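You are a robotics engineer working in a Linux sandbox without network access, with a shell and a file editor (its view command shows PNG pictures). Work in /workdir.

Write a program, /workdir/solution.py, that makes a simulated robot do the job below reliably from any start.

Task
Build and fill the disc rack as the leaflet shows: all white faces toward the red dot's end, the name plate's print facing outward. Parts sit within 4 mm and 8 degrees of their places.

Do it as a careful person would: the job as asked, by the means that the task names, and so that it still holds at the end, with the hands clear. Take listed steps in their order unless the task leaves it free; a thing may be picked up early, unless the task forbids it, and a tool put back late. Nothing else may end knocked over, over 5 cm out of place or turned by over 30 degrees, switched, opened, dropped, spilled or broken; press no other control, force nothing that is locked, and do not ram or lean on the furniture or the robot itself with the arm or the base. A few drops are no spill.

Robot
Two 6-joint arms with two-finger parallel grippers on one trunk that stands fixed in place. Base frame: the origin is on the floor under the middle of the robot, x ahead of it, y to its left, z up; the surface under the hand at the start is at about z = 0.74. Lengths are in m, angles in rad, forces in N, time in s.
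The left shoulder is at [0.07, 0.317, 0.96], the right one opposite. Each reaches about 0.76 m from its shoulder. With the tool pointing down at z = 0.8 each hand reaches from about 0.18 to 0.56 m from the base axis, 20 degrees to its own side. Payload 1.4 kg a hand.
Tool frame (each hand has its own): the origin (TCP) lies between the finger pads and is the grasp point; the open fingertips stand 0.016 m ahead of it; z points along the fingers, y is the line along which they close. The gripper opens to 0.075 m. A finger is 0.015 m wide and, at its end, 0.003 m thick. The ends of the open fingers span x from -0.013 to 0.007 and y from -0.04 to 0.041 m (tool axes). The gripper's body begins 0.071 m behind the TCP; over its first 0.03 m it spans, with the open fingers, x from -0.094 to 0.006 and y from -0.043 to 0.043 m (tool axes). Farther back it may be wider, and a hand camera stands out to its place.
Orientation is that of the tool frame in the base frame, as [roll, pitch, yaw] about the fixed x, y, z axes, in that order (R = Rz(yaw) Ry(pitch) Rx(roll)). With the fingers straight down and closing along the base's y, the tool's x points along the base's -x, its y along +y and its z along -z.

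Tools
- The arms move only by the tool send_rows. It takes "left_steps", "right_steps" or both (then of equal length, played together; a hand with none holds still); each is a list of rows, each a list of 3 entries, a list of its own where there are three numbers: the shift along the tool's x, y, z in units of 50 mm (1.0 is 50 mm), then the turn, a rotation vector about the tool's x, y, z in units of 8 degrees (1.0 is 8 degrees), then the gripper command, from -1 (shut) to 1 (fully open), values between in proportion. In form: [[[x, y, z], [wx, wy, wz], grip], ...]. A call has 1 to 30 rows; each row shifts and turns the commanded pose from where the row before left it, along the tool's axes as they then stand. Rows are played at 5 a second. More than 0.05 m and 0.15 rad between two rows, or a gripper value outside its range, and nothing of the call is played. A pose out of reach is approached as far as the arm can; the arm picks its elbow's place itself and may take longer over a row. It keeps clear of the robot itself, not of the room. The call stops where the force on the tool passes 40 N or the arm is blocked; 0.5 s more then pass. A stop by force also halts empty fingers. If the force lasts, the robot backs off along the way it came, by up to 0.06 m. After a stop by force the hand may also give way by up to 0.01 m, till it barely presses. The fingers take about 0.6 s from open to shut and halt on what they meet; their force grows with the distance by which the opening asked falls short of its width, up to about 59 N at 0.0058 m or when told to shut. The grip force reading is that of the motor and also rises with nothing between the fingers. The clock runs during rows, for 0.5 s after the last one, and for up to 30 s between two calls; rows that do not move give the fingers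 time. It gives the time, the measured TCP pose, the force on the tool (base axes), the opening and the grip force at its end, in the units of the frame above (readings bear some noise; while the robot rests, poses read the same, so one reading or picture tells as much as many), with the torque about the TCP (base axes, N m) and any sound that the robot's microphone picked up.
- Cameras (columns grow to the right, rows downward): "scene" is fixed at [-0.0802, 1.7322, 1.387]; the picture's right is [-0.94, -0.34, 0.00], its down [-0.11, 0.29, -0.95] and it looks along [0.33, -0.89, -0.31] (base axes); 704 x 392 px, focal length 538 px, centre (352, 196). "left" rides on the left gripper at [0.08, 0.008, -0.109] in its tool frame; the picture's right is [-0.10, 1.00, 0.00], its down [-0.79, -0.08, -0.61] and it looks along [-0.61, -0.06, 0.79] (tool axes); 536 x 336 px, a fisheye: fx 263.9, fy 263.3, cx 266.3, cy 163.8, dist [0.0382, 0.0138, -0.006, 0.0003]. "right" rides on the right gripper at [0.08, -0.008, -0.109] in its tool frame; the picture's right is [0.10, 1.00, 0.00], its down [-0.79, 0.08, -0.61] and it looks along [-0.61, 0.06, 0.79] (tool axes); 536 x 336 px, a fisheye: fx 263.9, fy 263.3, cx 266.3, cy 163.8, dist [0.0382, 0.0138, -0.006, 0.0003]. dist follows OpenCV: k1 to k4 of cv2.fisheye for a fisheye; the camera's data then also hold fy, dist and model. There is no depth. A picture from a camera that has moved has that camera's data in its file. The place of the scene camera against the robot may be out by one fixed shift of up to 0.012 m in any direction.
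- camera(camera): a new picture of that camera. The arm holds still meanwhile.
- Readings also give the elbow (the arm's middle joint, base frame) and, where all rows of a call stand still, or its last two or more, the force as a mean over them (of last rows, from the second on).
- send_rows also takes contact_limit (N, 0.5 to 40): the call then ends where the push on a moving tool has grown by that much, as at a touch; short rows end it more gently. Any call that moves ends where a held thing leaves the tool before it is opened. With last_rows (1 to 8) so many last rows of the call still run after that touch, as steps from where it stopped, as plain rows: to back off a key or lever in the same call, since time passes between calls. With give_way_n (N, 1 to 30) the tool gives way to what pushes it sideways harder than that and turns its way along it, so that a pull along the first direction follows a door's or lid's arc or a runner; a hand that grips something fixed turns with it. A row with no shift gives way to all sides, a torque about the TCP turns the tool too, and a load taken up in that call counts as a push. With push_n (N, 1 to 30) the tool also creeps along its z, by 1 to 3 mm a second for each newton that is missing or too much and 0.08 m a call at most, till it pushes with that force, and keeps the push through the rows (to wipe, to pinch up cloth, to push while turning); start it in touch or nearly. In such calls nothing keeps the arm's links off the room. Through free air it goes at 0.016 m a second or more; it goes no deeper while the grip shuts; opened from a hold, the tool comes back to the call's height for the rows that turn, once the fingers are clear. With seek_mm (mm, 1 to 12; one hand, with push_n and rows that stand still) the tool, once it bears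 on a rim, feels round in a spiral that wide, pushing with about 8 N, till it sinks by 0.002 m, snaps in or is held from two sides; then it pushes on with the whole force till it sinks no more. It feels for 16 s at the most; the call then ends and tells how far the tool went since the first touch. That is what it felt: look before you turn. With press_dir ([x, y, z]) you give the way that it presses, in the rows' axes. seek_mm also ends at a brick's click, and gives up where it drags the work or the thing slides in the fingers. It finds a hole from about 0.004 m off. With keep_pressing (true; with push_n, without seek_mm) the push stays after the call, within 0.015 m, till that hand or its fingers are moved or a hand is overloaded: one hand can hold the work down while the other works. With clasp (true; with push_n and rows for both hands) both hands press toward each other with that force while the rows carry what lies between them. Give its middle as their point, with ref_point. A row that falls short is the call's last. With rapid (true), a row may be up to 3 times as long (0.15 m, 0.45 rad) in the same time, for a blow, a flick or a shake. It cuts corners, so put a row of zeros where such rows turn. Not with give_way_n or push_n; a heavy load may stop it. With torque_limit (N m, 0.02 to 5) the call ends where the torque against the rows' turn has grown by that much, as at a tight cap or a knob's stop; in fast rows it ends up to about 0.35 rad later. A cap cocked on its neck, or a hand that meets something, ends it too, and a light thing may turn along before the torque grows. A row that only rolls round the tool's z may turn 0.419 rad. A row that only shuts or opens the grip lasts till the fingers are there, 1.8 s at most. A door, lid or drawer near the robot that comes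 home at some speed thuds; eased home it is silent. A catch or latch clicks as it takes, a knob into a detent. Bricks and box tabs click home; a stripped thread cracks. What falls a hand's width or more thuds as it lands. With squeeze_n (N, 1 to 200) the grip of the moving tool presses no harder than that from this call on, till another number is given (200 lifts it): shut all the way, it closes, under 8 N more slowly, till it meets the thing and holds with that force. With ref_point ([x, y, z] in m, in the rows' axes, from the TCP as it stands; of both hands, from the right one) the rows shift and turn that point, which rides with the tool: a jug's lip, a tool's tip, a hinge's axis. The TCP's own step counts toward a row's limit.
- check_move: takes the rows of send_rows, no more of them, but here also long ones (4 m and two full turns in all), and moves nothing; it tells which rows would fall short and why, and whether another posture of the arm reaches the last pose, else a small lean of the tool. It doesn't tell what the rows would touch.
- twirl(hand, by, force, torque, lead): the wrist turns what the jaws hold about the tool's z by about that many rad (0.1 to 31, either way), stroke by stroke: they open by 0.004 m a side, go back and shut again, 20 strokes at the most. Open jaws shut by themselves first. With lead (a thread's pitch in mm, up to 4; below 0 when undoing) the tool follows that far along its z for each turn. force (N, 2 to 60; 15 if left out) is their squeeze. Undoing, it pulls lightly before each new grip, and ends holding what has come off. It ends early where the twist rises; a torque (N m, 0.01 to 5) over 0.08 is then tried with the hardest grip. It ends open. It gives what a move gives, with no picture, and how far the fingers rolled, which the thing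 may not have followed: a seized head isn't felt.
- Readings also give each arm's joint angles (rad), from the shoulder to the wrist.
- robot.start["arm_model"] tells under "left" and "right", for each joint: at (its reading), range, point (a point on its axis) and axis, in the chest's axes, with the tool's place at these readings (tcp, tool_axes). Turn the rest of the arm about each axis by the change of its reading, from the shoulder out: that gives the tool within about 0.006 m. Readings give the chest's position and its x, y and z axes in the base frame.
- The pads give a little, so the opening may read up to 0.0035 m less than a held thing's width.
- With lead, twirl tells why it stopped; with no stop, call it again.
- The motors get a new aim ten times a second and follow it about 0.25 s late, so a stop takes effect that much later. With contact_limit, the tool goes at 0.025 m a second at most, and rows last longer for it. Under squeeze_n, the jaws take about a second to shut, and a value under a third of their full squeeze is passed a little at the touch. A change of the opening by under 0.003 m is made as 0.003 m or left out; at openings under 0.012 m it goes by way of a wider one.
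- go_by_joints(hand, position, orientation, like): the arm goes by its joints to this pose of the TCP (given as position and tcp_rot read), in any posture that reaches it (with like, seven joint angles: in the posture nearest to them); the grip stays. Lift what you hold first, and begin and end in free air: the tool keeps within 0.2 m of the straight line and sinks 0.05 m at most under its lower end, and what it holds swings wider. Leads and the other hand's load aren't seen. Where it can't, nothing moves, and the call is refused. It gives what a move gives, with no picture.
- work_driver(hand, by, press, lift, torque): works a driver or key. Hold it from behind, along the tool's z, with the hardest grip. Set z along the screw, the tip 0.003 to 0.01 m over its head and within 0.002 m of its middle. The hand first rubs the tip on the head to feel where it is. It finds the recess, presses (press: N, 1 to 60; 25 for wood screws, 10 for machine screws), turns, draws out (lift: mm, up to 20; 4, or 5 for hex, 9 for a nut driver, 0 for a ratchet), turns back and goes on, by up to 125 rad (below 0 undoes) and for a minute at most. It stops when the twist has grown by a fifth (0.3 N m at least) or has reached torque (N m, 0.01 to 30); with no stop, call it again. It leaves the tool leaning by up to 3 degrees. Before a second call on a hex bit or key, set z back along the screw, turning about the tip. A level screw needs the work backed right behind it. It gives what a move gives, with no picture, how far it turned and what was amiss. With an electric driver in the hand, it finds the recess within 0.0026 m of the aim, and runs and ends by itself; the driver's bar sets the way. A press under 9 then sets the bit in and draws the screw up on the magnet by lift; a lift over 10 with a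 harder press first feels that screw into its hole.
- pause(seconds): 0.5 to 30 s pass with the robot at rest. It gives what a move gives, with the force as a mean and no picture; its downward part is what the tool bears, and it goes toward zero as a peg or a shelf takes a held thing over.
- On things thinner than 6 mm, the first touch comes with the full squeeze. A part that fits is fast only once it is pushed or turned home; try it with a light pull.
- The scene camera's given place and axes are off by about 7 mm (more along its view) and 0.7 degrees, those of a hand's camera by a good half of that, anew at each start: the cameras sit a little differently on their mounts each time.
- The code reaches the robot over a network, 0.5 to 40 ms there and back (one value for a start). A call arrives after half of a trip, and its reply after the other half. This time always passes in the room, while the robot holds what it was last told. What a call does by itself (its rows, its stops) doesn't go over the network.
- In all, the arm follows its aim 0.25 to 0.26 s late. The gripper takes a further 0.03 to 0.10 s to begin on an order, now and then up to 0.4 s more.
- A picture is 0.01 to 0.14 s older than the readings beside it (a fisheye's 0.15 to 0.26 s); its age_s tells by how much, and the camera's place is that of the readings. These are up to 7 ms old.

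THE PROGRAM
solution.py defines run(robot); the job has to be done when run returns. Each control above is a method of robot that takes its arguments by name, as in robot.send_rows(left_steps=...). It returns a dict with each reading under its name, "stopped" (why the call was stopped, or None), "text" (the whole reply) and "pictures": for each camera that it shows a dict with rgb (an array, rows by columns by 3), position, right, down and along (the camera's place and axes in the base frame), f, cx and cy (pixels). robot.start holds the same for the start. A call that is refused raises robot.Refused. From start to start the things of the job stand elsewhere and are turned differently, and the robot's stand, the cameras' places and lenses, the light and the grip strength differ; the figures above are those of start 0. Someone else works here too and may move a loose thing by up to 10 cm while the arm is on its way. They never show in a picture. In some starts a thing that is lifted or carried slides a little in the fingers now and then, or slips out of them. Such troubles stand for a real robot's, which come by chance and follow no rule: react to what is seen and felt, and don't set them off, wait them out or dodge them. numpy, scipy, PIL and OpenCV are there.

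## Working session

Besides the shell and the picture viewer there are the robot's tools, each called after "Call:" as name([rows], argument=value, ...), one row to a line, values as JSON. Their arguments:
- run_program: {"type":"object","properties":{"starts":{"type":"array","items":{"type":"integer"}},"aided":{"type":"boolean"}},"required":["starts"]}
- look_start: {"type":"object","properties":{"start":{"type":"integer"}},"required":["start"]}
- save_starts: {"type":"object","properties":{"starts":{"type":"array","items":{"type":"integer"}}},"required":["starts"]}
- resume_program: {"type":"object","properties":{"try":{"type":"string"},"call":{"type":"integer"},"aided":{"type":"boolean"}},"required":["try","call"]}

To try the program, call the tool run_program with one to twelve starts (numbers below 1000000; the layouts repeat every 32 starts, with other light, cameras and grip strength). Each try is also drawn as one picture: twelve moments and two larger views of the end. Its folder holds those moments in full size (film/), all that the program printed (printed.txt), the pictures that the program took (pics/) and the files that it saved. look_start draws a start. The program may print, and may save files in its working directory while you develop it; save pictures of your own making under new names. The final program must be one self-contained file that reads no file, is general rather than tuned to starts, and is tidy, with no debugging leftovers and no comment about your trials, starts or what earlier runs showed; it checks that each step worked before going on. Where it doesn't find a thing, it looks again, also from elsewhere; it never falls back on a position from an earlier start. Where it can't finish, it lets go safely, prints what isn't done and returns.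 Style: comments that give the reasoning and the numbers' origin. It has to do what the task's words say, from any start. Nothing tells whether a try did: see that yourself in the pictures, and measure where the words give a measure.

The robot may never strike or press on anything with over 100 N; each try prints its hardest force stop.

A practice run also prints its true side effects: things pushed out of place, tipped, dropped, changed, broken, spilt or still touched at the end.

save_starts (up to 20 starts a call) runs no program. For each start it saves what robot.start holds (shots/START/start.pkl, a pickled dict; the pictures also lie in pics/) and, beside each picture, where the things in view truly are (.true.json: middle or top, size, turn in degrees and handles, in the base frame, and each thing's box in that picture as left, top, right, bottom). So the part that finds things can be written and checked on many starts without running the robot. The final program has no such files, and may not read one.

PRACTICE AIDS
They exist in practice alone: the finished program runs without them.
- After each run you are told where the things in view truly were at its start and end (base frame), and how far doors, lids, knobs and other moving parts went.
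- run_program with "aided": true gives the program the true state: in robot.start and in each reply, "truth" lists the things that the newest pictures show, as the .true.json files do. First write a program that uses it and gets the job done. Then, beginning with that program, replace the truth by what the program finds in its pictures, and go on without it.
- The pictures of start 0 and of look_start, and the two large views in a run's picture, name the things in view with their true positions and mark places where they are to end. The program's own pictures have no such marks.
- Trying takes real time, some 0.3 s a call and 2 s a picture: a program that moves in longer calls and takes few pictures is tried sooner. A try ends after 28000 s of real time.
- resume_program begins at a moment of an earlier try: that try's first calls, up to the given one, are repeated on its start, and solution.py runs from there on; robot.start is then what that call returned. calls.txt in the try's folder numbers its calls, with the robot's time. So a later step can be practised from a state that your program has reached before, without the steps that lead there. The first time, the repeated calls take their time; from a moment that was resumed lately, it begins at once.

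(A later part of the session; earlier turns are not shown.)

```bash
cd /workdir; cat src/30_belief.py src/40_vision.py
```

```text
# ---------------------------------------------------------------------------------------------
# What is believed: the places of all things and the errors of the arms, with one covariance
# ---------------------------------------------------------------------------------------------

def doubt(shifts, turns):
    """Standard deviations of a pose along and about its own axes, from mm and degrees."""
    return np.r_[np.ones(3) * shifts * MM, np.ones(3) * turns * DEG]


# The bench ahead of the robot, in cells that are small enough for a disc to cover several.
CELL = 0.02
BENCH = np.dstack([*np.mgrid[:40, -40:40] * CELL, np.full((40, 80), TABLE)])


class Belief:
    """Its members are bodies and arms. Each owns some slots of the covariance, and has a state
    and a method that corrects this state by a step in those slots."""

    def __init__(self):
        self.members = []
        self.covariance = np.zeros((0, 0))
        self.bare = np.zeros(BENCH.shape[:2], bool)  # where plain wood was seen last

    def enrol(self, member, count):
        member.belief = self
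        member.slots = len(self.covariance) + np.arange(count)
        self.covariance = np.pad(self.covariance, (0, count))
        self.members.append(member)

    def loosen(self, slots, deviations, kept=1.0):
        """Keep this share of the slots' old errors, and add new ones."""
        self.covariance[:, slots] *= kept
        self.covariance.T[:, slots] *= kept
        self.covariance[slots, slots] += np.square(deviations)

    def save(self):
        return [member.state for member in self.members], self.covariance.copy()

    def restore(self, saved, step=None):
        self.covariance = saved[1].copy()
        for member, state in zip(self.members, saved[0]):
            member.state = state
            if step is not None and state is not None:
                member.correct(step[member.slots])

    def bodies(self):
        return [m for m in self.members if isinstance(m, Body) and m.known()]

    def gaps(self, points, ignore):
        """How far each point is from the nearest known thing, up to 4 cm."""
        return np.min([body.shape.gaps(apply(inverse(body.world()), points))
                       for body in self.bodies() if body not in ignore], 0)

    def unhidden(self, points, eye, ignore=()):
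        """Which points no known thing hides from the eye."""
        shown = np.ones(len(points), bool)
        for body in self.bodies():
            into = inverse(body.world())
            local, local_eye = apply(into, points), apply(into, eye)
            for solid in body.shape.solids * (body not in ignore):
                if solid.heights(local_eye).max() > 8 * MM:  # else it is the camera's own housing
                    shown[shown] = ~solid.hides(local[shown], local_eye, body.shape.grown * MM)
        return shown


class Body:
    """A rigid thing. Its state is its pose in its parent (an arm, a body, or None for the room),
    or None while it is lost. Its sockets are the places (parent and pose) in which it may sit."""

    def __init__(self, belief, name, shape):
        self.name, self.shape = name, shape
        self.parent = self.state = self.last_seen = None
        self.sockets, self.fallen = [], False
        belief.enrol(self, 6)

    def put(self, parent, state, deviations=0.0):
        self.parent, self.state = parent, state
        self.belief.loosen(self.slots, deviations, kept=0.0)

    def lose(self):
        self.last_seen = self.world()
        self.put(None, None)

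    def loosen(self, deviations):
        self.belief.loosen(self.slots, deviations)

    def may_have_slid(self, shift_mm, turn_degrees):
        """Add doubt in the ways in which a thing on the bench can move. A disc has no turn."""
        up = abs(self.world()[2, :3])
        turn_degrees *= not isinstance(self.shape, Disc)
        self.loosen(doubt(shift_mm * (1 - up), turn_degrees * up))

    def correct(self, step):
        self.state = self.state @ shift(*step[:3]) @ turn(step[3:])

    def known(self):
        return self.state is not None and (not isinstance(self.parent, Body) or self.parent.known())

    def loose(self):
        return self.known() and self.parent is None

    def world(self):
        return self.state if self.parent is None else self.parent.world() @ self.state

    def twists(self):
        """How each slot of the belief moves the body: speed at the base's origin, then spin."""
        axes, origin = np.hsplit(self.world()[:3], [3])
        twists = self.parent.twists() if self.parent else np.zeros((6, len(self.belief.covariance)))
        twists[:, self.slots] = np.block([[axes, np.cross(origin, axes, axis=0)], [0 * axes, axes]])
        return twists

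    def root(self):
        """The thing on the bench in which the body sits, or the body itself."""
        return self.parent.root() if isinstance(self.parent, Body) else self

    def family(self):
        """The body with all that sits in it."""
        return [self] + [member for child in self.belief.bodies() if child.parent is self
                         for member in child.family()]


# ---------------------------------------------------------------------------------------------
# Seeing
# ---------------------------------------------------------------------------------------------

# From log red, green and blue to brightness and two colour contrasts. Red against green gets the
# most weight: it parts the plinth from the pale wood and hardly changes in a shadow.
CONTRASTS = np.float32([[0.35, 2.5, 0], [0.45, -2.5, 0.8], [0.2, 0, -0.8]])
FAINT, CLEAR = 0.03, 0.12  # log contrast a pixel: wood grain stays below the first
GAMMA = 2.2


def edge_strength(slopes, one_way):
    return np.where(one_way, np.maximum(slopes[..., 0], 0), length(slopes))


class View:
    """One picture of a hand camera."""

    def __init__(self, camera, picture):
        self.camera, self.belief, self.picture = camera, camera.belief, picture
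        self.rgb = np.float32(picture["rgb"])
        self.size = np.array(self.rgb.shape[1::-1])
        # The lens blurs light, not pixel values, so an edge is at its true place only in
        # linear light. The rough search can do with a softer picture.
        self.light = cv2.GaussianBlur((self.rgb / 255) ** GAMMA, (0, 0), 0.6)
        soft = np.log(cv2.GaussianBlur(self.rgb, (0, 0), 1.1) + 12) @ CONTRASTS
        self.slopes = [cv2.Sobel(soft, -1, 1, 0) / 8, cv2.Sobel(soft, -1, 0, 1) / 8]
        for slope in self.slopes:
            slope[[0, -1]] = slope[:, [0, -1]] = 0

    def pixels(self, points):
        """OpenCV's fisheye model. The given centre counts from the corner of the first pixel."""
        lens = self.picture
        local = apply(inverse(self.camera.world()), points)
        aside = length(local[..., :2])[..., None] + 1e-12
        angle = np.arctan2(aside, local[..., 2:])
        bent = angle * np.polyval([*lens["dist"][::-1], 1], np.minimum(angle, 1.6) ** 2)
        return (local[..., :2] * bent / aside * (lens["f"], lens["fy"])
                + (lens["cx"] - 0.5, lens["cy"] - 0.5))

    def frames(self, points):
        """Which points are inside the picture, whose corners are black."""
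        offsets = abs(self.pixels(points) - self.size / 2)
        return (offsets < self.size / 2 - 5).all(-1) & (length(offsets) < 0.53 * self.size[0])

    def shows(self, points, within=np.inf):
        """Which points are inside the picture, not hidden, and no farther away than this."""
        eye = self.camera.world()[:3, 3]
        shown = self.frames(points) & (length(points - eye) < within)
        shown[shown] = self.belief.unhidden(points[shown], eye)
        return shown

    def overlooks(self, body):
        """Whether the body is so plainly in view that a failed fit means it is gone."""
        points = apply(body.world(), body.shape.points[::10])
        eye = self.camera.world()[:3, 3]
        shown = self.frames(points) & (length(points - eye) < 0.45)
        return (shown & self.belief.unhidden(points, eye, body.family())).mean() > 0.8

    def colours(self, points):
        pixels = np.float32(self.pixels(points))
        return cv2.remap(self.rgb, pixels[..., 0], pixels[..., 1], cv2.INTER_LINEAR)

    def samples(self, bodies):
        """The edge samples that ought to show, and how the belief's slots move their pixels."""
        eye = self.camera.world()[:3, 3]
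        rows, owners = [], []
        for index, body in enumerate(bodies):
            frame = body.world()
            edges = body.shape.edges(apply(inverse(frame), eye)).reshape(-1, 3, 3) @ frame[:3, :3].T
            edges[:, 0] += frame[:3, 3]
            rows.append(edges)
            owners += [index] * len(edges)
        rows = np.vstack(rows)
        shown = (self.frames if isinstance(bodies[0].shape, Hand) else self.shows)(rows[:, 0])
        points, stretch, bright = rows[shown].transpose(1, 0, 2)
        owners = np.array(owners)[shown]
        pixels = self.pixels(points)
        lens = np.dstack([self.pixels(points + 1e-5 * axis) - pixels for axis in (X, Y, Z)]) / 1e-5
        along = np.einsum("nij,nj->ni", lens, stretch)
        normals = along[:, ::-1] * (-1, 1) / (length(along)[:, None] + 1e-9)
        normals[np.einsum("ni,nij,nj->n", normals, lens, bright) < 0] *= -1
        twists = np.array([body.twists() for body in bodies]) - self.camera.twists()
        motion = np.concatenate([lens, np.cross(points[:, None], lens)], 2) @ twists[owners]
        # Samples nearer together than 4 pixels tell the same thing twice.
        return SimpleNamespace(pixels=pixels, normals=normals, one_way=bright.any(1), motion=motion,
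                               weights=np.minimum(length(along) / 4, 1), owners=owners)

    def nearest_edges(self, samples, reach):
        """How far along each sample's normal the likeliest edge is, and how clear (0 to 1)."""
        steps = np.arange(-reach - 1, reach + 1.1, 0.5)
        points = samples.pixels[:, None] + steps[:, None] * samples.normals[:, None]
        aside = (samples.normals[:, ::-1] * (-1, 1))[:, None]
        light = sum(cv2.remap(self.light, np.float32(points + k * aside), None, cv2.INTER_CUBIC,
                              borderMode=cv2.BORDER_REPLICATE) for k in (-1, 0, 1)) / 3
        slopes = (light[:, 2:] - light[:, :-2]) / (light.mean(1, keepdims=True) + 0.01)
        strength = edge_strength(slopes @ CONTRASTS / GAMMA, samples.one_way[:, None])
        before, here, after = strength[:, :-2], strength[:, 1:-1], strength[:, 2:]
        peaks = here * ((here >= before) & (here > after) & (here > FAINT))
        bend = np.minimum(before - 2 * here + after, -1e-9)
        offsets = steps[2:-2] + 0.25 * (before - after) / bend  # the top of a parabola
        best = np.arange(len(peaks)), (peaks * np.exp(-(steps[2:-2] / reach) ** 2)).argmax(1)
        return np.where(peaks[best] > 0, offsets[best], reach), np.minimum(peaks[best] / CLEAR, 1)

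    def support(self, bodies):
        """The share of the bodies' edges that the picture has within a pixel of their place."""
        samples = self.samples(bodies)
        if samples.weights.sum() < 5:
            return 0.0
        offsets, clarity = self.nearest_edges(samples, 2)
        return np.average((abs(offsets) < 1) * clarity, weights=samples.weights)

    def rough_steps(self, samples, root, reach):
        """Try many plausible changes of the belief (in standard deviations: columns of root). Give
        the one that lays the samples best on edges, then the best that is 2 pixels from it, and so
        on. The three changes that move the pixels most are scanned in a grid up to reach pixels;
        the best hits are then varied in all six."""
        picked = slice(None, None, 1 + len(samples.pixels) // 300)
        pixels, weights = samples.pixels[picked], samples.weights[picked]
        normals = np.float32(samples.normals[picked])
        motion = (samples.motion[picked] @ root).reshape(2 * len(pixels), -1)
        squares, modes = np.linalg.eigh(motion.T @ motion / len(pixels))
        sizes, modes = np.sqrt(abs(squares[::-1][:6])) + 1e-6, modes.T[::-1][:6]

        def best_of(trials):
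            moved = pixels + (trials @ (motion @ modes.T).T).reshape(len(trials), -1, 2)
            columns, rows = np.clip(moved.round().astype(int), 0, self.size - 1).transpose(2, 0, 1)
            slopes = sum(self.slopes[k][rows, columns] * normals[:, k, None] for k in (0, 1))
            hits = np.minimum(edge_strength(slopes, samples.one_way[picked]) / CLEAR, 1)
            merit = hits @ weights / weights.sum() - 0.004 * (trials ** 2).sum(1)
            merit -= sum(length((trials - step) * sizes) < 2 for step in given)
            return trials[np.argsort(-merit)[:25]]

        counts = (np.minimum(3.2 * sizes[:3], (reach, reach, reach / 2)) / 2).astype(int)
        grid = np.array(list(product(*(range(-n, n + 1) for n in counts), [0], [0], [0])))
        chance, given = np.random.default_rng(0), []
        while True:
            best = best_of(2 * grid / sizes)
            for spread in (2.0, 1.2, 0.7):
                noise = chance.normal(size=(30, *best.shape)) * np.minimum(spread / sizes, 0.7)
                best = best_of(np.vstack([best, *(best + noise)]))
            given.append(best[0])
            yield best[0] @ modes

    def refine(self, bodies, prior, root, step):
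        """An iterated Kalman update of the prior, begun at this step. Gives the bodies' support."""
        for radius in (4, 3, 2, 2):
            self.belief.restore(prior, root @ step)
            samples = self.samples(bodies)
            if samples.weights.sum() < 5:
                return 0.0
            offsets, clarity = self.nearest_edges(samples, radius)
            effect = np.einsum("ni,nij->nj", samples.normals, samples.motion) @ root
            wanted = offsets + effect @ step
            # An edge is found to half a pixel. The models' own errors don't average out,
            # so a picture counts as 100 samples at most.
            trust = clarity * samples.weights * min(1, 100 / samples.weights.sum()) / 0.5 ** 2
            for _ in range(4):
                weights = trust / (1 + ((wanted - effect @ step) / (0.3 * radius)) ** 2)
                information = np.eye(len(step)) + effect.T @ (effect * weights[:, None])
                step = np.linalg.solve(information, effect.T @ (weights * wanted))
        self.belief.restore(prior, root @ step)
        self.belief.covariance = root @ np.linalg.solve(information, root.T)
        return self.support(bodies)

    def fit(self, bodies, need=0.5, reach=30, tries=1):
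        """Correct the belief so that the bodies' edges lie on those of the picture. Gives their
        support; under need, nothing changes and it gives 0. A shadow's rim can outdo the true edge
        beside it, so a match under two thirds may be followed by more tries."""
        prior, samples = self.belief.save(), self.samples(bodies)
        if samples.weights.sum() < 5:
            return 0.0
        values, vectors = np.linalg.eigh(self.belief.covariance)
        root = (vectors * np.sqrt(abs(values)))[:, values > 1e-14]
        best, outcome = 0.0, prior
        for step in islice(self.rough_steps(samples, root, reach), tries):
            support = self.refine(bodies, prior, root, step)
            if support >= max(need, best + 0.05):
                best, outcome = support, self.belief.save()
            if support > 2 / 3:
                break
        self.belief.restore(outcome)
        return best

    def chart(self):
        """Note where the bench is bare, so that nothing is put down on a thing or past its edge."""
        shown = self.shows(BENCH, within=0.55)
        tint = tints(self.colours(BENCH), shown)
        self.belief.bare[shown] = np.maximum(tint["grey"], tint["red"])[shown] < 0.5

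    def sightings(self, shape):
        """Level poses where a plan view of the picture has the shape's pattern, best first."""
        cell, cells = 2.5 * MM, 400
        corner = self.camera.world()[:2, 3] - cell * cells / 2
        plan = np.dstack([*(np.mgrid[:cells, :cells] * cell + corner[:, None, None]),
                          np.full((cells, cells), TABLE)])
        for body in self.belief.bodies():
            if body.shape.deck:
                covered = body.shape.gaps(apply(inverse(body.world()), plan)) < 1 * MM
                plan[covered, 2] += body.shape.deck * MM
        tops = plan + Z * shape.height * MM
        shown = self.shows(tops, shape.sight * MM)
        tint = np.float32((tints(self.colours(tops), shown)[shape.tint] - 0.5) * shown)
        merits = []
        for yaw in shape.yaws:
            half = int(length(shape.outside).max() * MM / cell) + 8
            pattern = np.zeros((2 * half + 1, 2 * half + 1), np.float32)
            for points, sign in ((shape.inside, 1), (shape.outside, -1)):
                spots = (points @ turn(Z * yaw * DEG)[:2, :2].T * MM / cell).round().astype(int)
                np.add.at(pattern, tuple(spots.T + half), sign / len(points))
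            merits.append(cv2.filter2D(tint, -1, pattern, borderType=cv2.BORDER_CONSTANT))
        merit, yaws = np.max(merits, 0), np.argmax(merits, 0)
        found = []
        while len(found) < shape.rivals and merit.max() > shape.likeness:
            spot = np.unravel_index(merit.argmax(), merit.shape)
            found.append(shift(*plan[spot]) @ turn(Z * shape.yaws[yaws[spot]] * DEG))
            merit[length(plan - plan[spot]) < shape.spacing * MM] = 0
        return found

    def tone(self, body, points_mm, rank=0.5):
        """The median log colour (or another quantile) of a body at those of these points that
        show; NaN if none does."""
        points = apply(body.world(), np.array(points_mm) * MM)
        points = points[self.shows(points)]
        if not len(points):
            return np.full(3, np.nan)
        return np.log(np.quantile(self.colours(points[None])[0], rank, axis=0) + 8)

    def wooden(self, body, points_mm):
        """Of those of these points around a body that show, the share that has a warm colour."""
        points = apply(body.world(), np.array(points_mm) * MM)
        shown = self.shows(points)
        return (warm(self.colours(points[None])[0]) & shown).sum() / max(shown.sum(), 1)

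    def ink(self, plate):
        """How much darker than its margin the band of print is, on the face that the camera sees
        (NaN at a grazing angle), and whether that is the face believed to bear the print."""
        toward = unit(apply(inverse(plate.world()), self.camera.world()[:3, 3]))[0]
        ink, blank = (self.tone(plate, np.insert(band, 0, 2 * np.sign(toward), 1), rank=0.25)[0]
                      for band in (Plate.ink, Plate.blank))
        return blank - ink if abs(toward) > 0.2 else np.nan, toward > 0

    def confirms(self, body):
        """A thing can't be where another one is. And edges hardly tell which way round the
        plinth, a disc or the name plate lies, but colours do."""
        if self.belief.gaps(body.world()[None, :3, 3], body.family())[0] < 0:
            return False
        if isinstance(body.shape, Plinth):
            dot, around = (self.tone(body, RED_DOT + radius * spokes(8)) for radius in (3, 13))
            red, green, _ = dot - around
            return red - green > 0.3
        if isinstance(body.shape, Leaflet):
            # The wall has a straight foot too, but no ends; so has the holder, but it is dark.
            paper, *borders = (np.insert(points, 2, height, 1) for points, height
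                               in zip([Leaflet.inside, *Leaflet.borders], (30, 0, 0, 0)))
            return (all(self.wooden(body, border) > 0.6 for border in borders)
                    and (self.tone(body, paper) - self.tone(body, borders[0])).mean() > -0.4)
        if isinstance(body.shape, Disc):
            return self.confirms_disc(body)
        return not isinstance(body.shape, Slab) or self.confirms_slab(body)

    def confirms_disc(self, disc):
        if disc.parent:  # in the rack only its rim shows, half white and half black
            white, black = (np.roll(22.3 * spokes(48), 1, 1) + x * X for x in (2.5, -2.5))
            return (self.wooden(disc, white) < 0.5
                    and (self.tone(disc, white) - self.tone(disc, black)).mean() > 0.3)
        # A face is plain, bluer than wood, and has wood around it, unlike the discs printed
        # on the leaflet. Half a circle could be the end of a round bar.
        up, ring = np.sign(disc.world()[2, 0]), np.roll(spokes(16), 1, 1)
        face = np.vstack([7 * ring, 14 * ring]) + 5 * up * X
        contrast = self.tone(disc, face, rank=0.5 - 0.35 * up) - self.tone(disc, 38 * ring)
        return ((contrast.mean() + 0.15) * up > 0 and contrast[2] > contrast[0]
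                and self.wooden(disc, 38 * ring) > 0.6
                and self.frames(apply(disc.world(), 22 * MM * ring)).all())

    def confirms_slab(self, slab):
        frame = slab.world()
        if slab.parent is None:  # the holder has corners too, but it is grey
            top = np.sign(frame[2, 0]) * slab.shape.height / 2
            if self.wooden(slab, np.insert(patch(span(0, 16), span(0, 16)), 0, top, 1)) < 0.5:
                return False
        if not isinstance(slab.shape, Plate):
            return True
        # A plate that falls tips over its long edge, so its ends keep their sides.
        same_ends = slab.parent or slab.last_seen is None or frame[:, 1] @ slab.last_seen[:, 1] > 0
        ink, printed = self.ink(slab)
        return same_ends and not (ink < 0.25 if printed else ink > 0.25)

    def recognise(self, body, places, sockets=()):
        """Fit the body at each of these places, in every stance, and in each of these sockets.
        Keep the best fit, if it is good enough."""
        before = self.belief.save()
        best, outcome = 0.0, (None, before)
        for parent, state in [(None, place @ stance) for place in places
                              for stance in body.shape.stances] + list(sockets):
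            if parent:
                body.put(parent, state, doubt(0.4, 1))
            else:
                body.put(None, state, doubt(3, 4) * body.fallen)  # it may have landed on something
                body.may_have_slid(40, 10)
            support = self.fit(body.family(), need=body.shape.proof, reach=12)
            if support > best and self.confirms(body):
                best, outcome = support, (parent, self.belief.save())
            self.belief.restore(before)
        body.parent = outcome[0]
        self.belief.restore(outcome[1])
        return best


def warm(colours):
    """Wood has a log ratio of red to blue of about 0.5; paper and paint stay under 0.15."""
    return np.log((colours[..., 0] + 8) / (colours[..., 2] + 8)) > 0.25


def tints(colours, shown):
    """How far (0 to 1) each cell of a plan view has each tint. Colours are taken against the
    bench's, which is the commonest warm one, so the light and the camera's cast drop out."""
    logs = np.log(colours + 8)
    wood = shown & warm(colours)
    logs = logs - (np.median(logs[wood], 0) if wood.any() else 0)
    bright = logs.mean(2)

    def ramp(values, low, high):
        return np.clip((values - low) / (high - low), 0, 1)

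    slopes = np.dstack(np.gradient(logs @ CONTRASTS, axis=(0, 1)))
    grey = np.maximum(ramp(logs[..., 2] - logs[..., 0], 0.12, 0.32), ramp(-bright, 1.1, 1.5))
    return {"red": ramp(logs[..., 0] - logs[..., 1], 0.1, 0.25),
            "grey": grey,
            "slate": grey * ramp(-bright, 0.1, 0.4),
            "shade": ramp(cv2.blur(bright, (9, 9)) - bright, -0.4, 0.4),
            "edge": ramp(length(slopes), FAINT, CLEAR)}
```

```bash
cd /workdir; cat src/45_parts.py src/50_arm.py src/55_plan.py src/90_dev.py
```

```text
# ---------------------------------------------------------------------------------------------
# The parts and the ways to hold them. Costs are in units of a radian of awkward posture.
# ---------------------------------------------------------------------------------------------

# The places in the plinth's frame, as the leaflet shows them: the rail on the pegs, and the name
# plate 9 mm deep in its slot with the print outward.
RAIL_SEAT = shift(0, 18 * MM, 28 * MM)
PLATE_SEAT = shift(0, -42 * MM, 34 * MM) @ turn(-Z * np.pi / 2)
# The places in the rail's frame. The half turn brings a disc's white face (+x) round to the red
# dot's end (-x).
DIVIDER_SEATS = [shift(x * MM, 0, 27 * MM) for x in POCKETS]
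DISC_SEATS = [shift(x * MM, 0, 41 * MM) @ turn(Z * np.pi) for x in GAPS]


class Grip:
    """The tool's pose in the part's frame, the part's width between the pads, and the opening
    with which the fingers come."""

    def __init__(self, tool, width, opening, cost):
        self.tool, self.width, self.opening, self.cost = tool, width, opening, cost


PITCHES = np.arange(-25, 51, 5) * DEG


def top_grips(size, bite, aside=0.0, pitches=PITCHES, cost=0.0):
    """By the faces, from the edge that is to be on top."""
    tip = Y * aside + Z * (size[2] / 2 - bite)
    return [Grip(hand_at(tip, yaw, pitch), size[0], size[0] + 19 * MM, cost + abs(pitch - 5 * DEG))
            for yaw in (-np.pi / 2, np.pi / 2) for pitch in pitches]


def edge_grips(size, ahead, back):
    """Across a part that lies on either face, this far back from its middle, with the lower corner
    of the fingertips 1 mm over the bench. The hand points along ahead and down, and so leaves the
    part ahead of it free for the other hand."""
    width = abs(np.cross(X, ahead)) @ size
    return [Grip(pose(np.c_[ahead, np.cross(up, ahead), up], -up * size[0] / 2)
                 @ hand_at((-back, 0, (1 + 4.5 * np.sin(pitch)) * MM), 0, pitch),
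                 width, width + 20 * MM, abs(pitch - 20 * DEG))
            for up in (X, -X) for pitch in np.arange(15, 46, 5) * DEG]


def rakes():
    """The ways to push a part along z, from a frame on its rear rim: the shut fingertips stand
    7 mm behind it, and come over the part or from a side. With the wrist rolled the camera is out
    of the way, so the hand can lie flatter and reaches 7 cm farther than in a grip."""
    angles = np.array(list(product(range(-75, 76, 25), (20, 35, 45, 55, 62), (0, -90, 90)))) * DEG
    return [Grip(turn(-Y * np.pi / 2) @ hand_at(-7 * MM * X, np.pi + yaw, pitch)
                 @ shift(*FINGERTIP) @ turn(Z * roll) @ shift(*-FINGERTIP),
                 0, 0, abs(pitch - 30 * DEG) + 0.3 * abs(yaw))
            for yaw, pitch, roll in angles]


class Part(Body):
    """A thing that is to be put in. Its symmetries are the turns that leave it as it is.
    While it is held, grip tells how, and gripped is its true pose in the hand.

    The holder's slots have 2.3 mm of play at a depth of 10 mm. So a hand that is short of reach
    may lean by 12 degrees and tip the part that stands there, at a cost for each degree."""

    def __init__(self, belief, name, shape, symmetries, grips, lean_cost=0.0):
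        super().__init__(belief, name, shape)
        self.symmetries, self.grips = symmetries, grips
        leans = (0, -6, 6, -12, 12) if lean_cost else (0,)
        self.leans = {lean: abs(lean) * lean_cost for lean in leans}
        self.grip = self.gripped = None


def make_rail(belief):
    """The fingers go into the two pockets beside the middle one, so they close along the rail and
    the camera sees both pegs. The more upright the hand, the farther back its heel must stay.
    Where only one end is in reach, its end stop serves to fetch the rail."""
    grips = []
    for pitch in PITCHES[2:]:
        tip = X * max(-8, 8 * (pitch / (22 * DEG) - 1)) + Z * (10 if pitch >= 0 else 13)
        tool = turn(Z * np.pi / 2) @ hand_at(tip * MM, 0, pitch)
        grips.append(Grip(tool, 30 * MM, 34 * MM, abs(pitch - 12 * DEG)))
    for stop in top_grips(np.array([8.6, 30, 2 * 47.6]) * MM, 16 * MM, cost=2):
        grips.append(Grip(shift(79 * MM) @ stop.tool, stop.width, stop.opening, stop.cost))
    return Part(belief, "rail", Rail(), [shift(), turn(Z * np.pi)], grips)


def make_divider(belief, number):
    """From a pitch of 40 degrees on, the camera is nearly level with the pockets' mouths."""
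    shape = Slab((8, 30, 42), bevel=0.7)
    grips = (top_grips(shape.size, 13 * MM, pitches=PITCHES[:-3])
             + top_grips(shape.size, 13 * MM, pitches=PITCHES[-3:], cost=0.6)
             + edge_grips(shape.size, Z, 8 * MM))
    half_turns = [turn(axis * np.pi) for axis in (X, Y, Z)]
    return Part(belief, f"divider no. {number}", shape, [shift(), *half_turns], grips, 1 / 4)


def make_disc(belief, number):
    """A seated disc stands only 15 mm over the dividers; a slanting hand has to bite less deep."""
    grips = (top_grips(Disc.size, 13 * MM, pitches=[0])
             + top_grips(Disc.size, 9 * MM, pitches=[0], cost=0.5) + edge_grips(Disc.size, Z, 0))
    spins = [turn(X * spin * DEG) for spin in range(0, 360, 10)]
    return Part(belief, f"disc no. {number}", Disc(), spins, grips)


def make_plate(belief):
    """The grips near the ends leave room for the other hand."""
    shape = Plate()
    grips = top_grips(shape.size, 11 * MM)
    for end in (-1, 1):
        grips += top_grips(shape.size, 11 * MM, end * 25 * MM, cost=0.3)
        grips += edge_grips(shape.size, Y * end, 28 * MM)
    return Part(belief, "name plate", shape, [shift()], grips, 1 / 12)


# ---------------------------------------------------------------------------------------------
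# Moving
# ---------------------------------------------------------------------------------------------

WIDEST = 0.075  # the gripper's full opening
# How the true arm differs from its readings, as fitted to pictures of things at rest (which it
# explains to 1 mm): each joint has a fixed offset and a play that is new after every move, and the
# wrist sags under the hand's weight (rad for each metre of lever). With the hand pointing down
# 0.35 m ahead of the foot, the offsets only turn the hand, as if the foot had shifted against them.
JOINT_OFFSET = np.array([0.6, 0.6, 0.8, 3.5, 2, 2.5]) * DEG
JOINT_PLAY = np.array([0.15, 0.15, 0.15, 0.2, 0.2, 0.25]) * DEG
WRIST_SAG = 0.08
FOOT_AT_EASE = np.array([-0.35, 0, 0.1])
FOOT_SHIFTS = -joint_twists(chain(FOOT_AT_EASE, joints_for(FOOT_AT_EASE, hand_at(0 * Z))))[:3]


class Arm:
    """One arm with its hand and camera. All poses that it takes and gives are true ones, as far
    as they are known. Its state is the offsets, the play, the sag and a free shift of the foot."""

    def __init__(self, robot, belief, name):
        self.robot, self.name = robot, name
        self.side = 1 if name == "left" else -1
        self.base = np.array([0.06, 0.3 * self.side, 0.96])
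        belief.enrol(self, 16)
        self.forget_errors()
        # The mean of the mounts that the robot reports; its description gives the scatter.
        right, along = np.array([[-0.0983, 0.9952, 0.001], [-0.6093, -0.0606, 0.7906]])
        right, along = right * (self.side, 1, self.side), along * (1, self.side, 1)
        axes = Rotation.from_matrix(np.c_[right, np.cross(along, right), along]).as_matrix()
        self.camera = Body(belief, name + " camera", Shape())
        self.camera.put(self, pose(axes, (0.08, 0.0078 * self.side, -0.1097)), doubt(4, 0.3))
        self.hand = Body(belief, name + " hand", None)
        self.hand.put(self, shift())
        self.joints, self.strain = np.zeros(6), np.zeros(3)
        self.failures = []  # the poses in which a step failed
        self.read(robot.start)
        self.asked_opening = self.opening

    def forget_errors(self):
        self.state = np.r_[np.zeros(12), WRIST_SAG, np.zeros(3)]
        deviations = np.r_[JOINT_OFFSET, JOINT_PLAY, 0.03, [3 * MM] * 3]
        self.belief.loosen(self.slots, deviations, kept=0.0)

    def read(self, reply):
        self.reading = pose(Rotation.from_euler("xyz", reply[self.name + "_tcp_rot"]).as_matrix(),
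                            reply[self.name + "_position"])
        joints = joints_for(self.base, self.reading)
        self.renew_play(kept=np.exp(-abs(joints - self.joints) / (5 * DEG)))
        self.joints = joints
        self.opening = reply[self.name + "_opening"]
        self.hand.shape = Hand(self.opening)

    def renew_play(self, kept):
        self.state = self.state * np.r_[np.ones(6), np.ones(6) * kept, np.ones(4)]
        self.belief.loosen(self.slots[6:12], JOINT_PLAY * np.sqrt(1 - kept ** 2), kept)

    def correct(self, step):
        self.state = self.state + step

    @staticmethod
    def lever(joints):
        """How far out from the wrist's pitch joint the hand's weight hangs."""
        return np.sin(joints[1:4].sum()) * (WRIST + 0.06 * np.cos(joints[4]))

    def errors(self, joints):
        sag = self.state[12] * self.lever(joints)
        return self.state[:6] + self.state[6:12] + (0, 0, 0, sag, 0, 0)

    def foot(self):
        return self.base + FOOT_SHIFTS @ self.state[:6] + self.state[13:]

    def frames(self):
        return chain(self.foot(), self.joints + self.errors(self.joints))

    def world(self):
        return self.frames()[-1]

    def twists(self):
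        joints, foot = joint_twists(self.frames()), np.eye(6, 3)
        twists = np.zeros((6, len(self.belief.covariance)))
        twists[:, self.slots] = np.c_[joints + foot @ FOOT_SHIFTS, joints,
                                      joints[:, 3] * self.lever(self.joints), foot]
        return twists

    def load(self):
        """The part in the fingers, if any."""
        held = [body for body in self.belief.bodies() if body.parent is self]
        return next((body for body in held if body not in (self.camera, self.hand)), None)

    def view(self, picture=None):
        self.renew_play(kept=0.8)
        self.belief.loosen(self.slots[:6], 0.03 * DEG)  # the error model is not exact
        picture = picture or self.robot.camera(camera=self.name)["pictures"][self.name]
        return View(self.camera, picture)

    # -- what the arm can do

    def slack(self, tool):
        """How far the joint that is nearest to its limit stays from it; below 0 out of reach."""
        joints = joints_for(self.foot(), tool)
        joints = joints - self.errors(joints)
        return min((joints - JOINT_MIN).min(), (JOINT_MAX - joints).min())

    def posture(self, tool):
        """The true joint angles that come nearest to this pose."""
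        joints = joints_for(self.foot(), tool, bent=JOINT_MIN[2] + self.errors(self.joints)[2])
        return np.clip(joints, JOINT_MIN + self.errors(joints), JOINT_MAX + self.errors(joints))

    def reading_for(self, tool):
        """The pose that the robot will report when the tool is truly in this one."""
        joints = self.posture(tool)
        return chain(self.base, joints - self.errors(joints))[-1]

    def clearance(self, tools, opening, ignore=(), load=None):
        """The least room that the hand has to spare in each of these poses."""
        hand = Hand(opening)
        points, margins = hand.points, hand.margins()
        if load:
            points = np.vstack([points, apply(load.state, load.shape.points)])
            margins = np.r_[margins, np.zeros(len(load.shape.points))]
        points = np.array([apply(tool, points) for tool in tools])
        gaps = self.belief.gaps(points, ignore=[self.hand, self.load(), *ignore])
        room = (np.minimum(gaps, points[..., 2] - TABLE) - margins).min(1)
        # The robot halts the hand before its shelf by the readings, which may be 2 cm out.
        for index in np.flatnonzero(points[..., 0].min(1) < 0.22):
            as_read = apply(self.reading_for(tools[index]), hand.points)
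            room[index] = min(room[index], Shelf().gaps(as_read).min() - 4 * MM)
        return room

    # -- moves

    def send(self, rows):
        grip = min(2 * self.asked_opening / WIDEST - 1, 1.0)
        rows = [[list(row[:3, 3] / 0.05), list(turn_of(row) / (8 * DEG)), grip] for row in rows]
        for first in range(0, len(rows), 30):
            try:
                reply = self.robot.send_rows(**{self.name + "_steps": rows[first:first + 30]})
            except self.robot.Refused as refusal:
                raise Setback(f"a move was refused ({refusal})") from refusal
            for member in self.belief.members:
                if isinstance(member, Arm):
                    member.read(reply)
            if reply["stopped"]:
                break
        return reply

    def move(self, *goals, stride=0.035, opening=None, rest=0):
        """Go straight through the goals. The rows are reckoned from where the arm is read to be,
        while they act on what it was last told, so each move also makes up for the last one's lag.
        Against a hindrance these lags would add up to a hard push. So their sum, the strain, is
        cut back to the 6 mm that the joints' friction can call for."""
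        if opening is not None:
            self.asked_opening = opening
        excess = self.strain * max(0, 1 - 6 * MM / (length(self.strain) + 1e-9))
        start, last, rows = self.reading, shift(*excess) @ self.reading, []
        for goal in goals or [self.world()]:
            aim = self.reading_for(goal)
            way = inverse(last) @ aim
            count = 1 + int(max(length(way[:3, 3]) / stride, length(turn_of(way)) / 0.145))
            stations = [blend(last, aim, k / count) for k in range(count + 1)]
            rows += [inverse(a) @ b for a, b in zip(stations, stations[1:])]
            last = aim
        stopped = self.send(rows + [shift()] * rest)["stopped"]
        # The lag after a long way is the arm's sag, not strain. A stop leaves none of either.
        kept = 0.0 if stopped else np.exp(-(length((self.reading - start)[:3, 3]) / 0.05) ** 2)
        self.strain = kept * (self.strain - excess + (last - self.reading)[:3, 3])
        held = [body for body in self.belief.bodies() if isinstance(body.parent, Arm)]
        for part in held:
            if isinstance(part, Part) and part.parent.opening < part.grip.width / 3:
                part.lose()
                part.fallen = True
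                raise Setback(f"the {part.name} has slipped out of the fingers")
        if stopped:
            raise Setback(stopped)

    def settle(self, goal, within):
        """Friction leaves the arm some millimetres off, so ask again for what is missing. The
        still rows let it come to rest for the next picture, which is 0.25 s old."""
        for _ in range(2):
            self.move(goal, stride=0.015, rest=1)
            if apart(self.world(), goal) < within:
                break

    def rise(self, height):
        self.move(shift(z=height) @ self.world(), stride=0.012)

    def route(self, goal):
        """Poses that lead to the goal: up, over by turning all joints evenly (which stays within
        their ranges), and down. It is the lowest one with 15 mm to spare, else the freest.
        Beside the shelf the way up has to slant forward."""
        start, best = self.world(), (-np.inf, None)
        opening = max(self.opening, self.asked_opening)
        enough = min(0.015, *self.clearance([start, goal], opening, load=self.load())) - 1 * MM
        heights = sorted(product((0, 0.04, 0.09, 0.15), repeat=2), key=sum)
        for up, lifts in product((Z, Z + X / 2), heights):
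            first = self.posture(shift(*up * lifts[0]) @ start)
            last = self.posture(shift(*up * lifts[1]) @ goal)
            count = 2 + int(max(length(last - first) / 0.12, length((goal - start)[:3, 3]) / 0.03))
            poses = [chain(self.foot(), joints)[-1] for joints in np.linspace(first, last, count)]
            room = self.clearance(poses, opening, load=self.load()).min()
            if room > best[0]:
                best = room, poses[lifts[0] == 0:] + [goal] * (lifts[1] > 0)
            if room >= enough:
                break
        return best[1]

    def travel(self, goal, opening=None):
        if opening is not None:
            self.asked_opening = opening
        self.move(*self.route(goal), stride=0.045, rest=1)


# ---------------------------------------------------------------------------------------------
# Planning
# ---------------------------------------------------------------------------------------------

EASY_SPOT = np.array([0.36, 0.0])  # both arms reach it in nearly any posture
MEETING_SPOTS = np.array([(0.32, 0, 0.88), (0.38, 0.04, 0.9), (0.3, 0.1, 0.88), (0.34, 0, 0.96)])
TIGHT = -2.5 * MM  # the least room at the end of an aimed move; the hand's model is a little stout


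def awkwardness(arm, tool, headroom):
    """The cost of a posture, or None if the arm can't work from 5 mm under it up to headroom."""
    if tool[2, 2] > -0.4 or arm.slack(shift(z=-5 * MM) @ tool) < 0:
        return None
    slack = min(arm.slack(tool), arm.slack(shift(z=headroom) @ tool))
    if slack < 0:
        return None
    # Joints near their limits cost most. With the wrist rolled, the fingers close along the arm,
    # where it is half as exact. And after a failure another way is worth a try.
    return (3 * max(0, 0.35 - slack) + 0.3 * np.arccos(-tool[2, 2])
            + 0.2 * abs(joints_for(arm.base, tool)[5])
            + sum(0.5 * np.exp(-(apart(tool, failure) / 0.03) ** 2) for failure in arm.failures))


def holds(part, ways, frames, spread, headroom=0.04):
    """For each way (an arm and a grip), the best of the frames (a cost and a pose of the part) in
    which the hand has reach and room, cheapest first. Spread fingers need more room."""
    found = []
    ignore = [part] + [body for body in part.belief.bodies() if isinstance(body.shape, Hand)]
    for arm, grip in ways:
        options = [SimpleNamespace(arm=arm, grip=grip, frame=frame, cost=cost + grip.cost + more)
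                   for cost, frame in frames
                   if (more := awkwardness(arm, frame @ grip.tool, headroom)) is not None]
        if options:
            tools = [shift(z=z) @ option.frame @ grip.tool
                     for option in options for z in (0, headroom)]
            room = arm.clearance(tools, grip.opening if spread else grip.width + 5 * MM, ignore)
            options = list(compress(options, room.reshape(-1, 2).min(1) > TIGHT))
        for option in options:
            if abs(option.frame[2, 0]) > 0.5:  # the camera may lose a lying part behind the rack
                eye = (option.frame @ grip.tool @ arm.camera.state)[:3, 3]
                corners = apply(option.frame, part.shape.solids[0].corners * (0, 1, 1))
                option.cost += 4 * (1 - part.belief.unhidden(corners, eye, ignore).mean())
        found += sorted(options, key=lambda option: option.cost)[:1]
    return sorted(found, key=lambda option: option.cost)


def meeting(pick, put):
    """A pose of the part in which the arm that picks it can hand it to the one that puts it in,
    or None. The two hands point down in a V."""
    given, taken = pick.grip.tool, put.grip.tool
    for taker in (Hand(put.grip.width), Hand(put.grip.opening)):
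        gaps = Hand(pick.grip.width).gaps(apply(inverse(given) @ taken, taker.points))
        if (gaps < 1.5 * taker.margins()).any():  # the errors of both arms add up
            return None
    across, up = unit(given[:3, 2] - taken[:3, 2]), -unit(given[:3, 2] + taken[:3, 2])
    level = inverse(pose(np.c_[across, np.cross(up, across), up], 0))
    options = []
    for spot, yaw, tilt, roll in product(MEETING_SPOTS * (1, pick.arm.side, 1),
                                         range(-180, 180, 20), (-25, -10, 5), (-25, 0, 25)):
        place = (shift(*spot) @ turn(Z * yaw * DEG) @ turn(Y * tilt * DEG) @ turn(X * roll * DEG)
                 @ level)
        slack = pick.arm.slack(place @ given)
        if slack > 0.1:
            slack = min(slack, *(put.arm.slack(place @ taken @ shift(z=z)) for z in (0, -0.06)))
        if slack > 0.1:
            options.append((spot[2] + 0.1 * abs(roll * DEG) - min(slack, 0.4), place))
    ignore = [pick.arm.load(), pick.arm.hand, put.arm.hand]
    for _, place in sorted(options, key=lambda option: option[0]):
        if all(way.arm.clearance([place @ way.grip.tool], 0.064, ignore)[0] > 0.015
               for way in (pick, put)):
            return place
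    return None


def best_plan(part, picks, puts):
    """The cheapest pick and put that share their grip or allow a hand-over, with the place of that
    hand-over; or None. The rail is too long to be swung about between the hands."""
    def cost(pair):
        return pair[0].cost + pair[1].cost + 1.5 * (pair[0].arm is not pair[1].arm)

    for pick, put in sorted(product(picks, puts), key=cost):
        if pick.arm is put.arm:
            if pick.grip is put.grip:
                return pick, put, None
        elif not isinstance(part.shape, Rail) and (place := meeting(pick, put)) is not None:
            return pick, put, place
    return None


def room_on_way(body, frames, ignore=()):
    """The least gap between the body, in these poses, and the other things on the bench."""
    carried = [other for other in body.belief.bodies() if other.root().parent]
    points = np.array([apply(frame, body.shape.points) for frame in frames])
    return body.belief.gaps(points, [*carried, *body.family(), *ignore]).min()


def resting(part, grip):
    """How a part in this grip can rest on the bench: on the side that points away from the hand,
    and rather on a face than on an edge."""
    level = min((shift(), turn(Y * np.pi / 2), turn(-Y * np.pi / 2)),
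                key=lambda level: (level @ grip.tool)[2, 2] - 0.1 * abs(level[2, 0]))
    return shift(z=-apply(level, part.shape.points)[:, 2].min()) @ level


def free_places(part, arm, grip):
    """Poses in which the arm could put the part down on the open bench, the handiest first."""
    stance, bare = resting(part, grip), part.belief.bare
    spots = sorted(BENCH[12:26:2, 18:64:2].reshape(-1, 3),  # x from 0.24 to 0.48, y within 0.44
                   key=lambda spot: length(spot[:2] - EASY_SPOT))
    for spot, yaw in product(spots, [0] if isinstance(part.shape, Disc) else range(0, 360, 30)):
        # The yaw counts from the way in which the arm comes straight on.
        straight = bearing(spot - arm.base) - bearing(-(stance @ grip.tool)[:2, 0])
        place = shift(*spot) @ turn(Z * (straight + yaw * DEG)) @ stance
        cells = ((apply(place, part.shape.points) - BENCH[0, 0]) / CELL).round().astype(int)
        if (bare[cells[:, 0], cells[:, 1]].all() and room_on_way(part, [place]) > 0.02
                and holds(part, [(arm, grip)], [(0, place)], spread=True)):
            yield place


def swept(way, place):
    """Whether the plinth, on this way, closes in on a disc at this place to under 14 mm."""
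    gaps = Plinth().gaps(np.array([(inverse(frame) @ place)[:3, 3] for frame in way]))
    return gaps.min() < min(gaps[0] - 2 * MM, Disc.size[1] / 2 + 14 * MM)


def towing(plinth, arm, movable=()):
    """The plinth's poses, from the present one on, on the best way to slide it toward the arm:
    first lengthwise, then crosswise. Up to 0.5 m from its foot the hand can stay nearly upright,
    where it is the most exact, and past 0.51 m it can't put the name plate in. Under x = 0.4 its
    camera meets the shelf. Starting at all has to gain 2 cm, and so has each disc in the way."""
    here = plinth.world()
    sockets = np.vstack([PLATE_SEAT[:3, 3], apply(RAIL_SEAT, GAPS[:, None] * X * MM)])
    discs = [thing.world() for thing in movable if isinstance(thing.shape, Disc)]
    enough = min(room_on_way(plinth, [here], movable), 0.012) - 3 * MM

    def cost(step):
        ends = apply(here @ shift(*step), sockets)[:, :2]
        spans = length(ends - arm.base[:2])
        return (max(spans.max(), 0.5) + 3 * max(spans[0], 0.51) - min(ends[:, 0].min(), 0.4)
                + 0.15 * abs(step).sum() + 0.02 * step.any())

    def hand_follows(way):
        tools = [frame @ inverse(here) @ arm.world() for frame in way[1:]]
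        return (min(map(arm.slack, tools)) > 0
                and arm.clearance(tools, arm.opening, [plinth]).min() > TIGHT)

    least, best = cost(np.zeros(2)), [here]
    for step in sorted(np.array(list(product(range(-8, 9), range(-12, 13)))) * 0.02, key=cost):
        if cost(step) >= least:
            break
        way, corner = [here], step * (1, 0)
        for start, end in ((0 * step, corner), (corner, step)):
            legs = np.linspace(start, end, 1 + round(length(end - start) / 0.02))
            way += [here @ shift(*leg) for leg in legs[1:]]
        total = cost(step) + 0.02 * sum(swept(way, disc) for disc in discs)
        if (total < least and room_on_way(plinth, way, movable) > enough
                and (not arm.load() or hand_follows(way))):
            least, best = total, way
    return best




# ---- development hooks
import sys, os, time, pickle, traceback
sys.path.insert(0, '/workdir/dev')
import dbg
_S = SimpleNamespace(turn_of=turn_of, DEG=DEG)
_G = SimpleNamespace(n=0, view=None, t=0.0, calls=0, log=None, fits=[])
def NOTE(*a):
    f = lambda x: (dbg.brief(_S, x) if x.shape == (4, 4) else x.round(2)) if isinstance(x, np.ndarray) else round(float(x), 2) if isinstance(x, float) else x
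    if _G.log: print(f'{_G.t:.0f}s c{_G.calls} p{_G.n}', *map(f, a), ' '.join(_G.fits), file=_G.log, flush=True)
    _G.fits = []
def _flush():
    if _G.view is not None:
        cv2.imwrite(f'ov/{_G.n:03d}.jpg', dbg.overlay(_G.view, text=f'{_G.n} {_G.t:.0f}s'), [1, 85]); _G.view = None
_init = Job.__init__
def _i(self, robot):
    _G.job = self; _init(self, robot); self.belief.job = self
Job.__init__ = _i
_read = Arm.read
def _r(self, reply):
    _read(self, reply); self.force = np.array(reply[self.name + "_force"])
Arm.read = _r
_view, _send, _fit, _run = Arm.view, Arm.send, View.fit, run
def _v(self, picture=None, **k):
    _flush(); _G.calls += picture is None
    if picture is None:
        r = self.robot.camera(camera=self.name); picture = r['pictures'][self.name]; picture['truth'] = r.get('truth')
    v = _view(self, picture, **k); _G.n += 1; _G.view = v
    pickle.dump((self, v.picture), open(f'ov/{_G.n:03d}.pkl', 'wb')); return v
def _s(self, rows, **k):
    _flush(); r = _send(self, rows, **k); _G.t = r['time_s']; _G.calls += (len(rows) + 29) // 30
    print(f'{_G.t:.1f} c{_G.calls}', self.name, len(rows), k, dbg.brief(_S, self.reading)[:3], (self.joints / DEG).round(1), self.force, round(self.opening * 1e3, 1), file=_G.moves, flush=True)
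    if r['stopped']: NOTE('STOPPED', r['stopped'])
    return r
def _f(self, bodies, *a, **k):
    r = _fit(self, bodies, *a, **k); _G.fits.append(f'{bodies[0].name[:3]}:{r:.2f}'); return r
Arm.__getstate__ = lambda s: {k: v for k, v in s.__dict__.items() if k != 'robot'}
def run(robot):
    import types
    m = types.ModuleType('sol'); m.__dict__.update(globals()); sys.modules['sol'] = m
    for c in list(globals().values()):
        if isinstance(c, type) and c.__module__ == Setback.__module__ and c is not Setback: c.__module__ = 'sol'
    Arm.view, Arm.send, View.fit = _v, _s, _f
    os.makedirs('ov', exist_ok=True); _G.log = open('log.txt', 'w'); _G.moves = open('moves.txt', 'w'); t = time.time()
    try: _run(robot)
    except Exception: NOTE(traceback.format_exc()); print(traceback.format_exc().splitlines()[-1])
    _flush(); print(f'robot {_G.t:.0f}s, real {time.time() - t:.0f}s, cpu {time.process_time():.0f}s, {_G.n} pictures')
```

```bash
cd /workdir/dev; cat ../runs/036_start274/printed.txt; grep -nE "PLAN|SETBACK|PULL|TOWED|RELAY|DRAG|GONE|SHIFTED|STOPPED|SEATED" ../runs/036_start274/log.txt | cut -c1-170 | head -90
```

```text
Trying again, as the rail has come off its pegs.
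Trying again, as the disc no. 2 is not where it was.
Trying again, as the disc no. 1 is not where it was.
Trying again, as no picture shows the disc no. 6.
Trying again, as no picture shows the disc no. 6.
Trying again, as no picture shows the disc no. 6.
Trying again, as no picture shows the disc no. 6.
Trying again, as no picture shows the disc no. 6.
Trying again, as no picture shows the disc no. 6.
Trying again, as no picture shows the disc no. 6.
Trying again, as no picture shows the disc no. 6.
Trying again, as no picture shows the disc no. 6.
Trying again, as no picture shows the disc no. 6.
Trying again, as no picture shows the disc no. 6.
Giving up, as no picture shows the disc no. 6.
Not put in: disc no. 6, name plate.
robot 3236s, real 3011s, cpu 875s, 653 pictures
16:107s c55 p17 RELAY disc no. 1 right 0.11 
20:138s c70 p20 RELAY disc no. 4 right 0.12 
25:161s c88 p24 RELAY rail left 0.26 
30:190s c109 p28 PLAN rail left 0.93 left 1.61 13 13 
60:255s c182 p57 PULL [-0.12  0.2 ] 
61:269s c187 p58 TOWED [-0.8  5.8 -1.   0.1  0.3  0.9] [3.  2.7 2.9] pli:0.83
62:269s c187 p58 SETBACK the rail has come off its pegs 
63:270s c188 p58 PLAN rail left 0 left 1.42 13 13 
68:283s c201 p63 SEATED rail 0.76 True pli:0.79 pli:0.00
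69:283s c201 p63 PLAN divider no. 1 left 0.71 left 0.62 11 11 
81:322s c235 p75 SEATED divider no. 1 0.78 True pli:0.92
82:322s c235 p75 PLAN divider no. 2 left 0.59 left 0.5 23 23 
95:361s c271 p88 SEATED divider no. 2 0.84 True pli:0.90
96:361s c271 p88 PLAN divider no. 3 left 0.46 left 0.38 22 22 
105:391s c297 p97 SEATED divider no. 3 0.83 True pli:0.88
106:391s c297 p97 PLAN divider no. 4 left 0.34 left 0.25 21 21 
119:428s c334 p110 SEATED divider no. 4 0.96 True pli:0.89
120:428s c334 p110 PLAN divider no. 5 left 1.63 left 1.54 30 30 
133:469s c373 p123 SEATED divider no. 5 0.63 True pli:0.78 pli:0.00
134:469s c373 p123 PLAN divider no. 6 left 1.05 left 0.72 12 12 
143:500s c398 p132 SEATED divider no. 6 0.63 True pli:0.78 pli:0.00
144:500s c398 p132 PLAN divider no. 7 left 0.79 left 0.73 12 12 
156:537s c432 p144 SEATED divider no. 7 0.59 True pli:0.77 pli:0.00
157:537s c432 p144 PLAN disc no. 2 right 0.22 left 0.17 11 1 
158:547s c436 p145 SETBACK the disc no. 2 is not where it was dis:0.00 dis:0.00
159:552s c440 p146 GONE plinth rig:0.93 pli:0.00 pli:0.00
162:558s c443 p147 DRAG disc no. 1 [0.32 0.04] 
163:578s c448 p148 SETBACK the disc no. 1 is not where it was dis:0.00 dis:0.00
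166:597s c457 p150 PLAN disc no. 1 left 0.28 right 0.33 6 0 
180:657s c502 p164 SEATED disc no. 1 0.9 True pli:0.80
183:665s c508 p166 PLAN disc no. 5 right 0.33 left 0.18 5 1 
197:719s c552 p180 SEATED disc no. 5 0.98 True pli:0.86
200:732s c559 p182 DRAG disc no. 6 [ 0.2  -0.36] 
206:758s c572 p186 DRAG disc no. 2 [ 0.22 -0.32] 
212:783s c585 p190 DRAG disc no. 2 [ 0.21 -0.28] 
218:808s c598 p194 DRAG disc no. 2 [ 0.22 -0.24] 
224:833s c611 p198 PLAN disc no. 2 right 0.34 left 0.19 12 1 
237:890s c652 p211 SEATED disc no. 2 0.98 True pli:0.86
240:901s c659 p213 PLAN disc no. 4 left 0.21 right 0.38 5 0 
252:956s c699 p225 SEATED disc no. 4 0.92 True pli:0.79 pli:0.00
255:970s c706 p227 PLAN disc no. 7 right 0.28 left 0.2 12 1 
270:1033s c751 p242 SEATED disc no. 7 0.84 True pli:0.84
273:1044s c758 p244 PLAN disc no. 3 right 0.11 left 0.21 5 1 
288:1100s c803 p259 SEATED disc no. 3 0.92 True pli:0.85
291:1111s c810 p261 PLAN disc no. 8 right 0.12 left 0.22 12 1 
308:1176s c862 p278 SEATED disc no. 8 0.95 True pli:0.86
338:1338s c955 p307 SETBACK no picture shows the disc no. 6 
368:1492s c1048 p336 SETBACK no picture shows the disc no. 6 
398:1650s c1141 p365 SETBACK no picture shows the disc no. 6 
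428:1809s c1234 p394 SETBACK no picture shows the disc no. 6 
458:1969s c1327 p423 SETBACK no picture shows the disc no. 6 
488:2126s c1420 p452 SETBACK no picture shows the disc no. 6 
545:2442s c1605 p508 SETBACK no picture shows the disc no. 6 
575:2598s c1698 p537 SETBACK no picture shows the disc no. 6 
605:2756s c1791 p566 SETBACK no picture shows the disc no. 6 
635:2915s c1884 p595 SETBACK no picture shows the disc no. 6 
665:3073s c1977 p624 SETBACK no picture shows the disc no. 6 
695:3232s c2070 p653 SETBACK no picture shows the disc no. 6 
```

```bash
cd /workdir/dev; ls ../runs/036_start274; cat f.sh; cat ov.py
```

```text
calls.txt
film
film.png
log.txt
moves.txt
ov
pics
printed.txt
solution.py
#!/bin/bash
# f.sh run from to file width
sed 's/  */ /g; s/\[ /[/g' /workdir/runs/*$1/${4:-log}.txt | awk -v a=$2 -v b=$3 '$1+0>=a && $1+0<=b' | cut -c1-${5:-140}
from dbg import *
# ov.py run scale cols [box=x0,y0,x1,y1] numbers...
a=sys.argv[1:]; d=sorted(glob.glob(f'/workdir/runs/*{a[0]}'))[-1]; b=(0,0,536,336)
if a[3].startswith('box='): b=tuple(map(int,a.pop(3)[4:].split(',')))
mont([cv2.imread(f'{d}/ov/{int(n):03d}.jpg')[2*b[1]:2*b[3],2*b[0]:2*b[2]] for n in a[3:]],int(a[2]),s=float(a[1]))
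```

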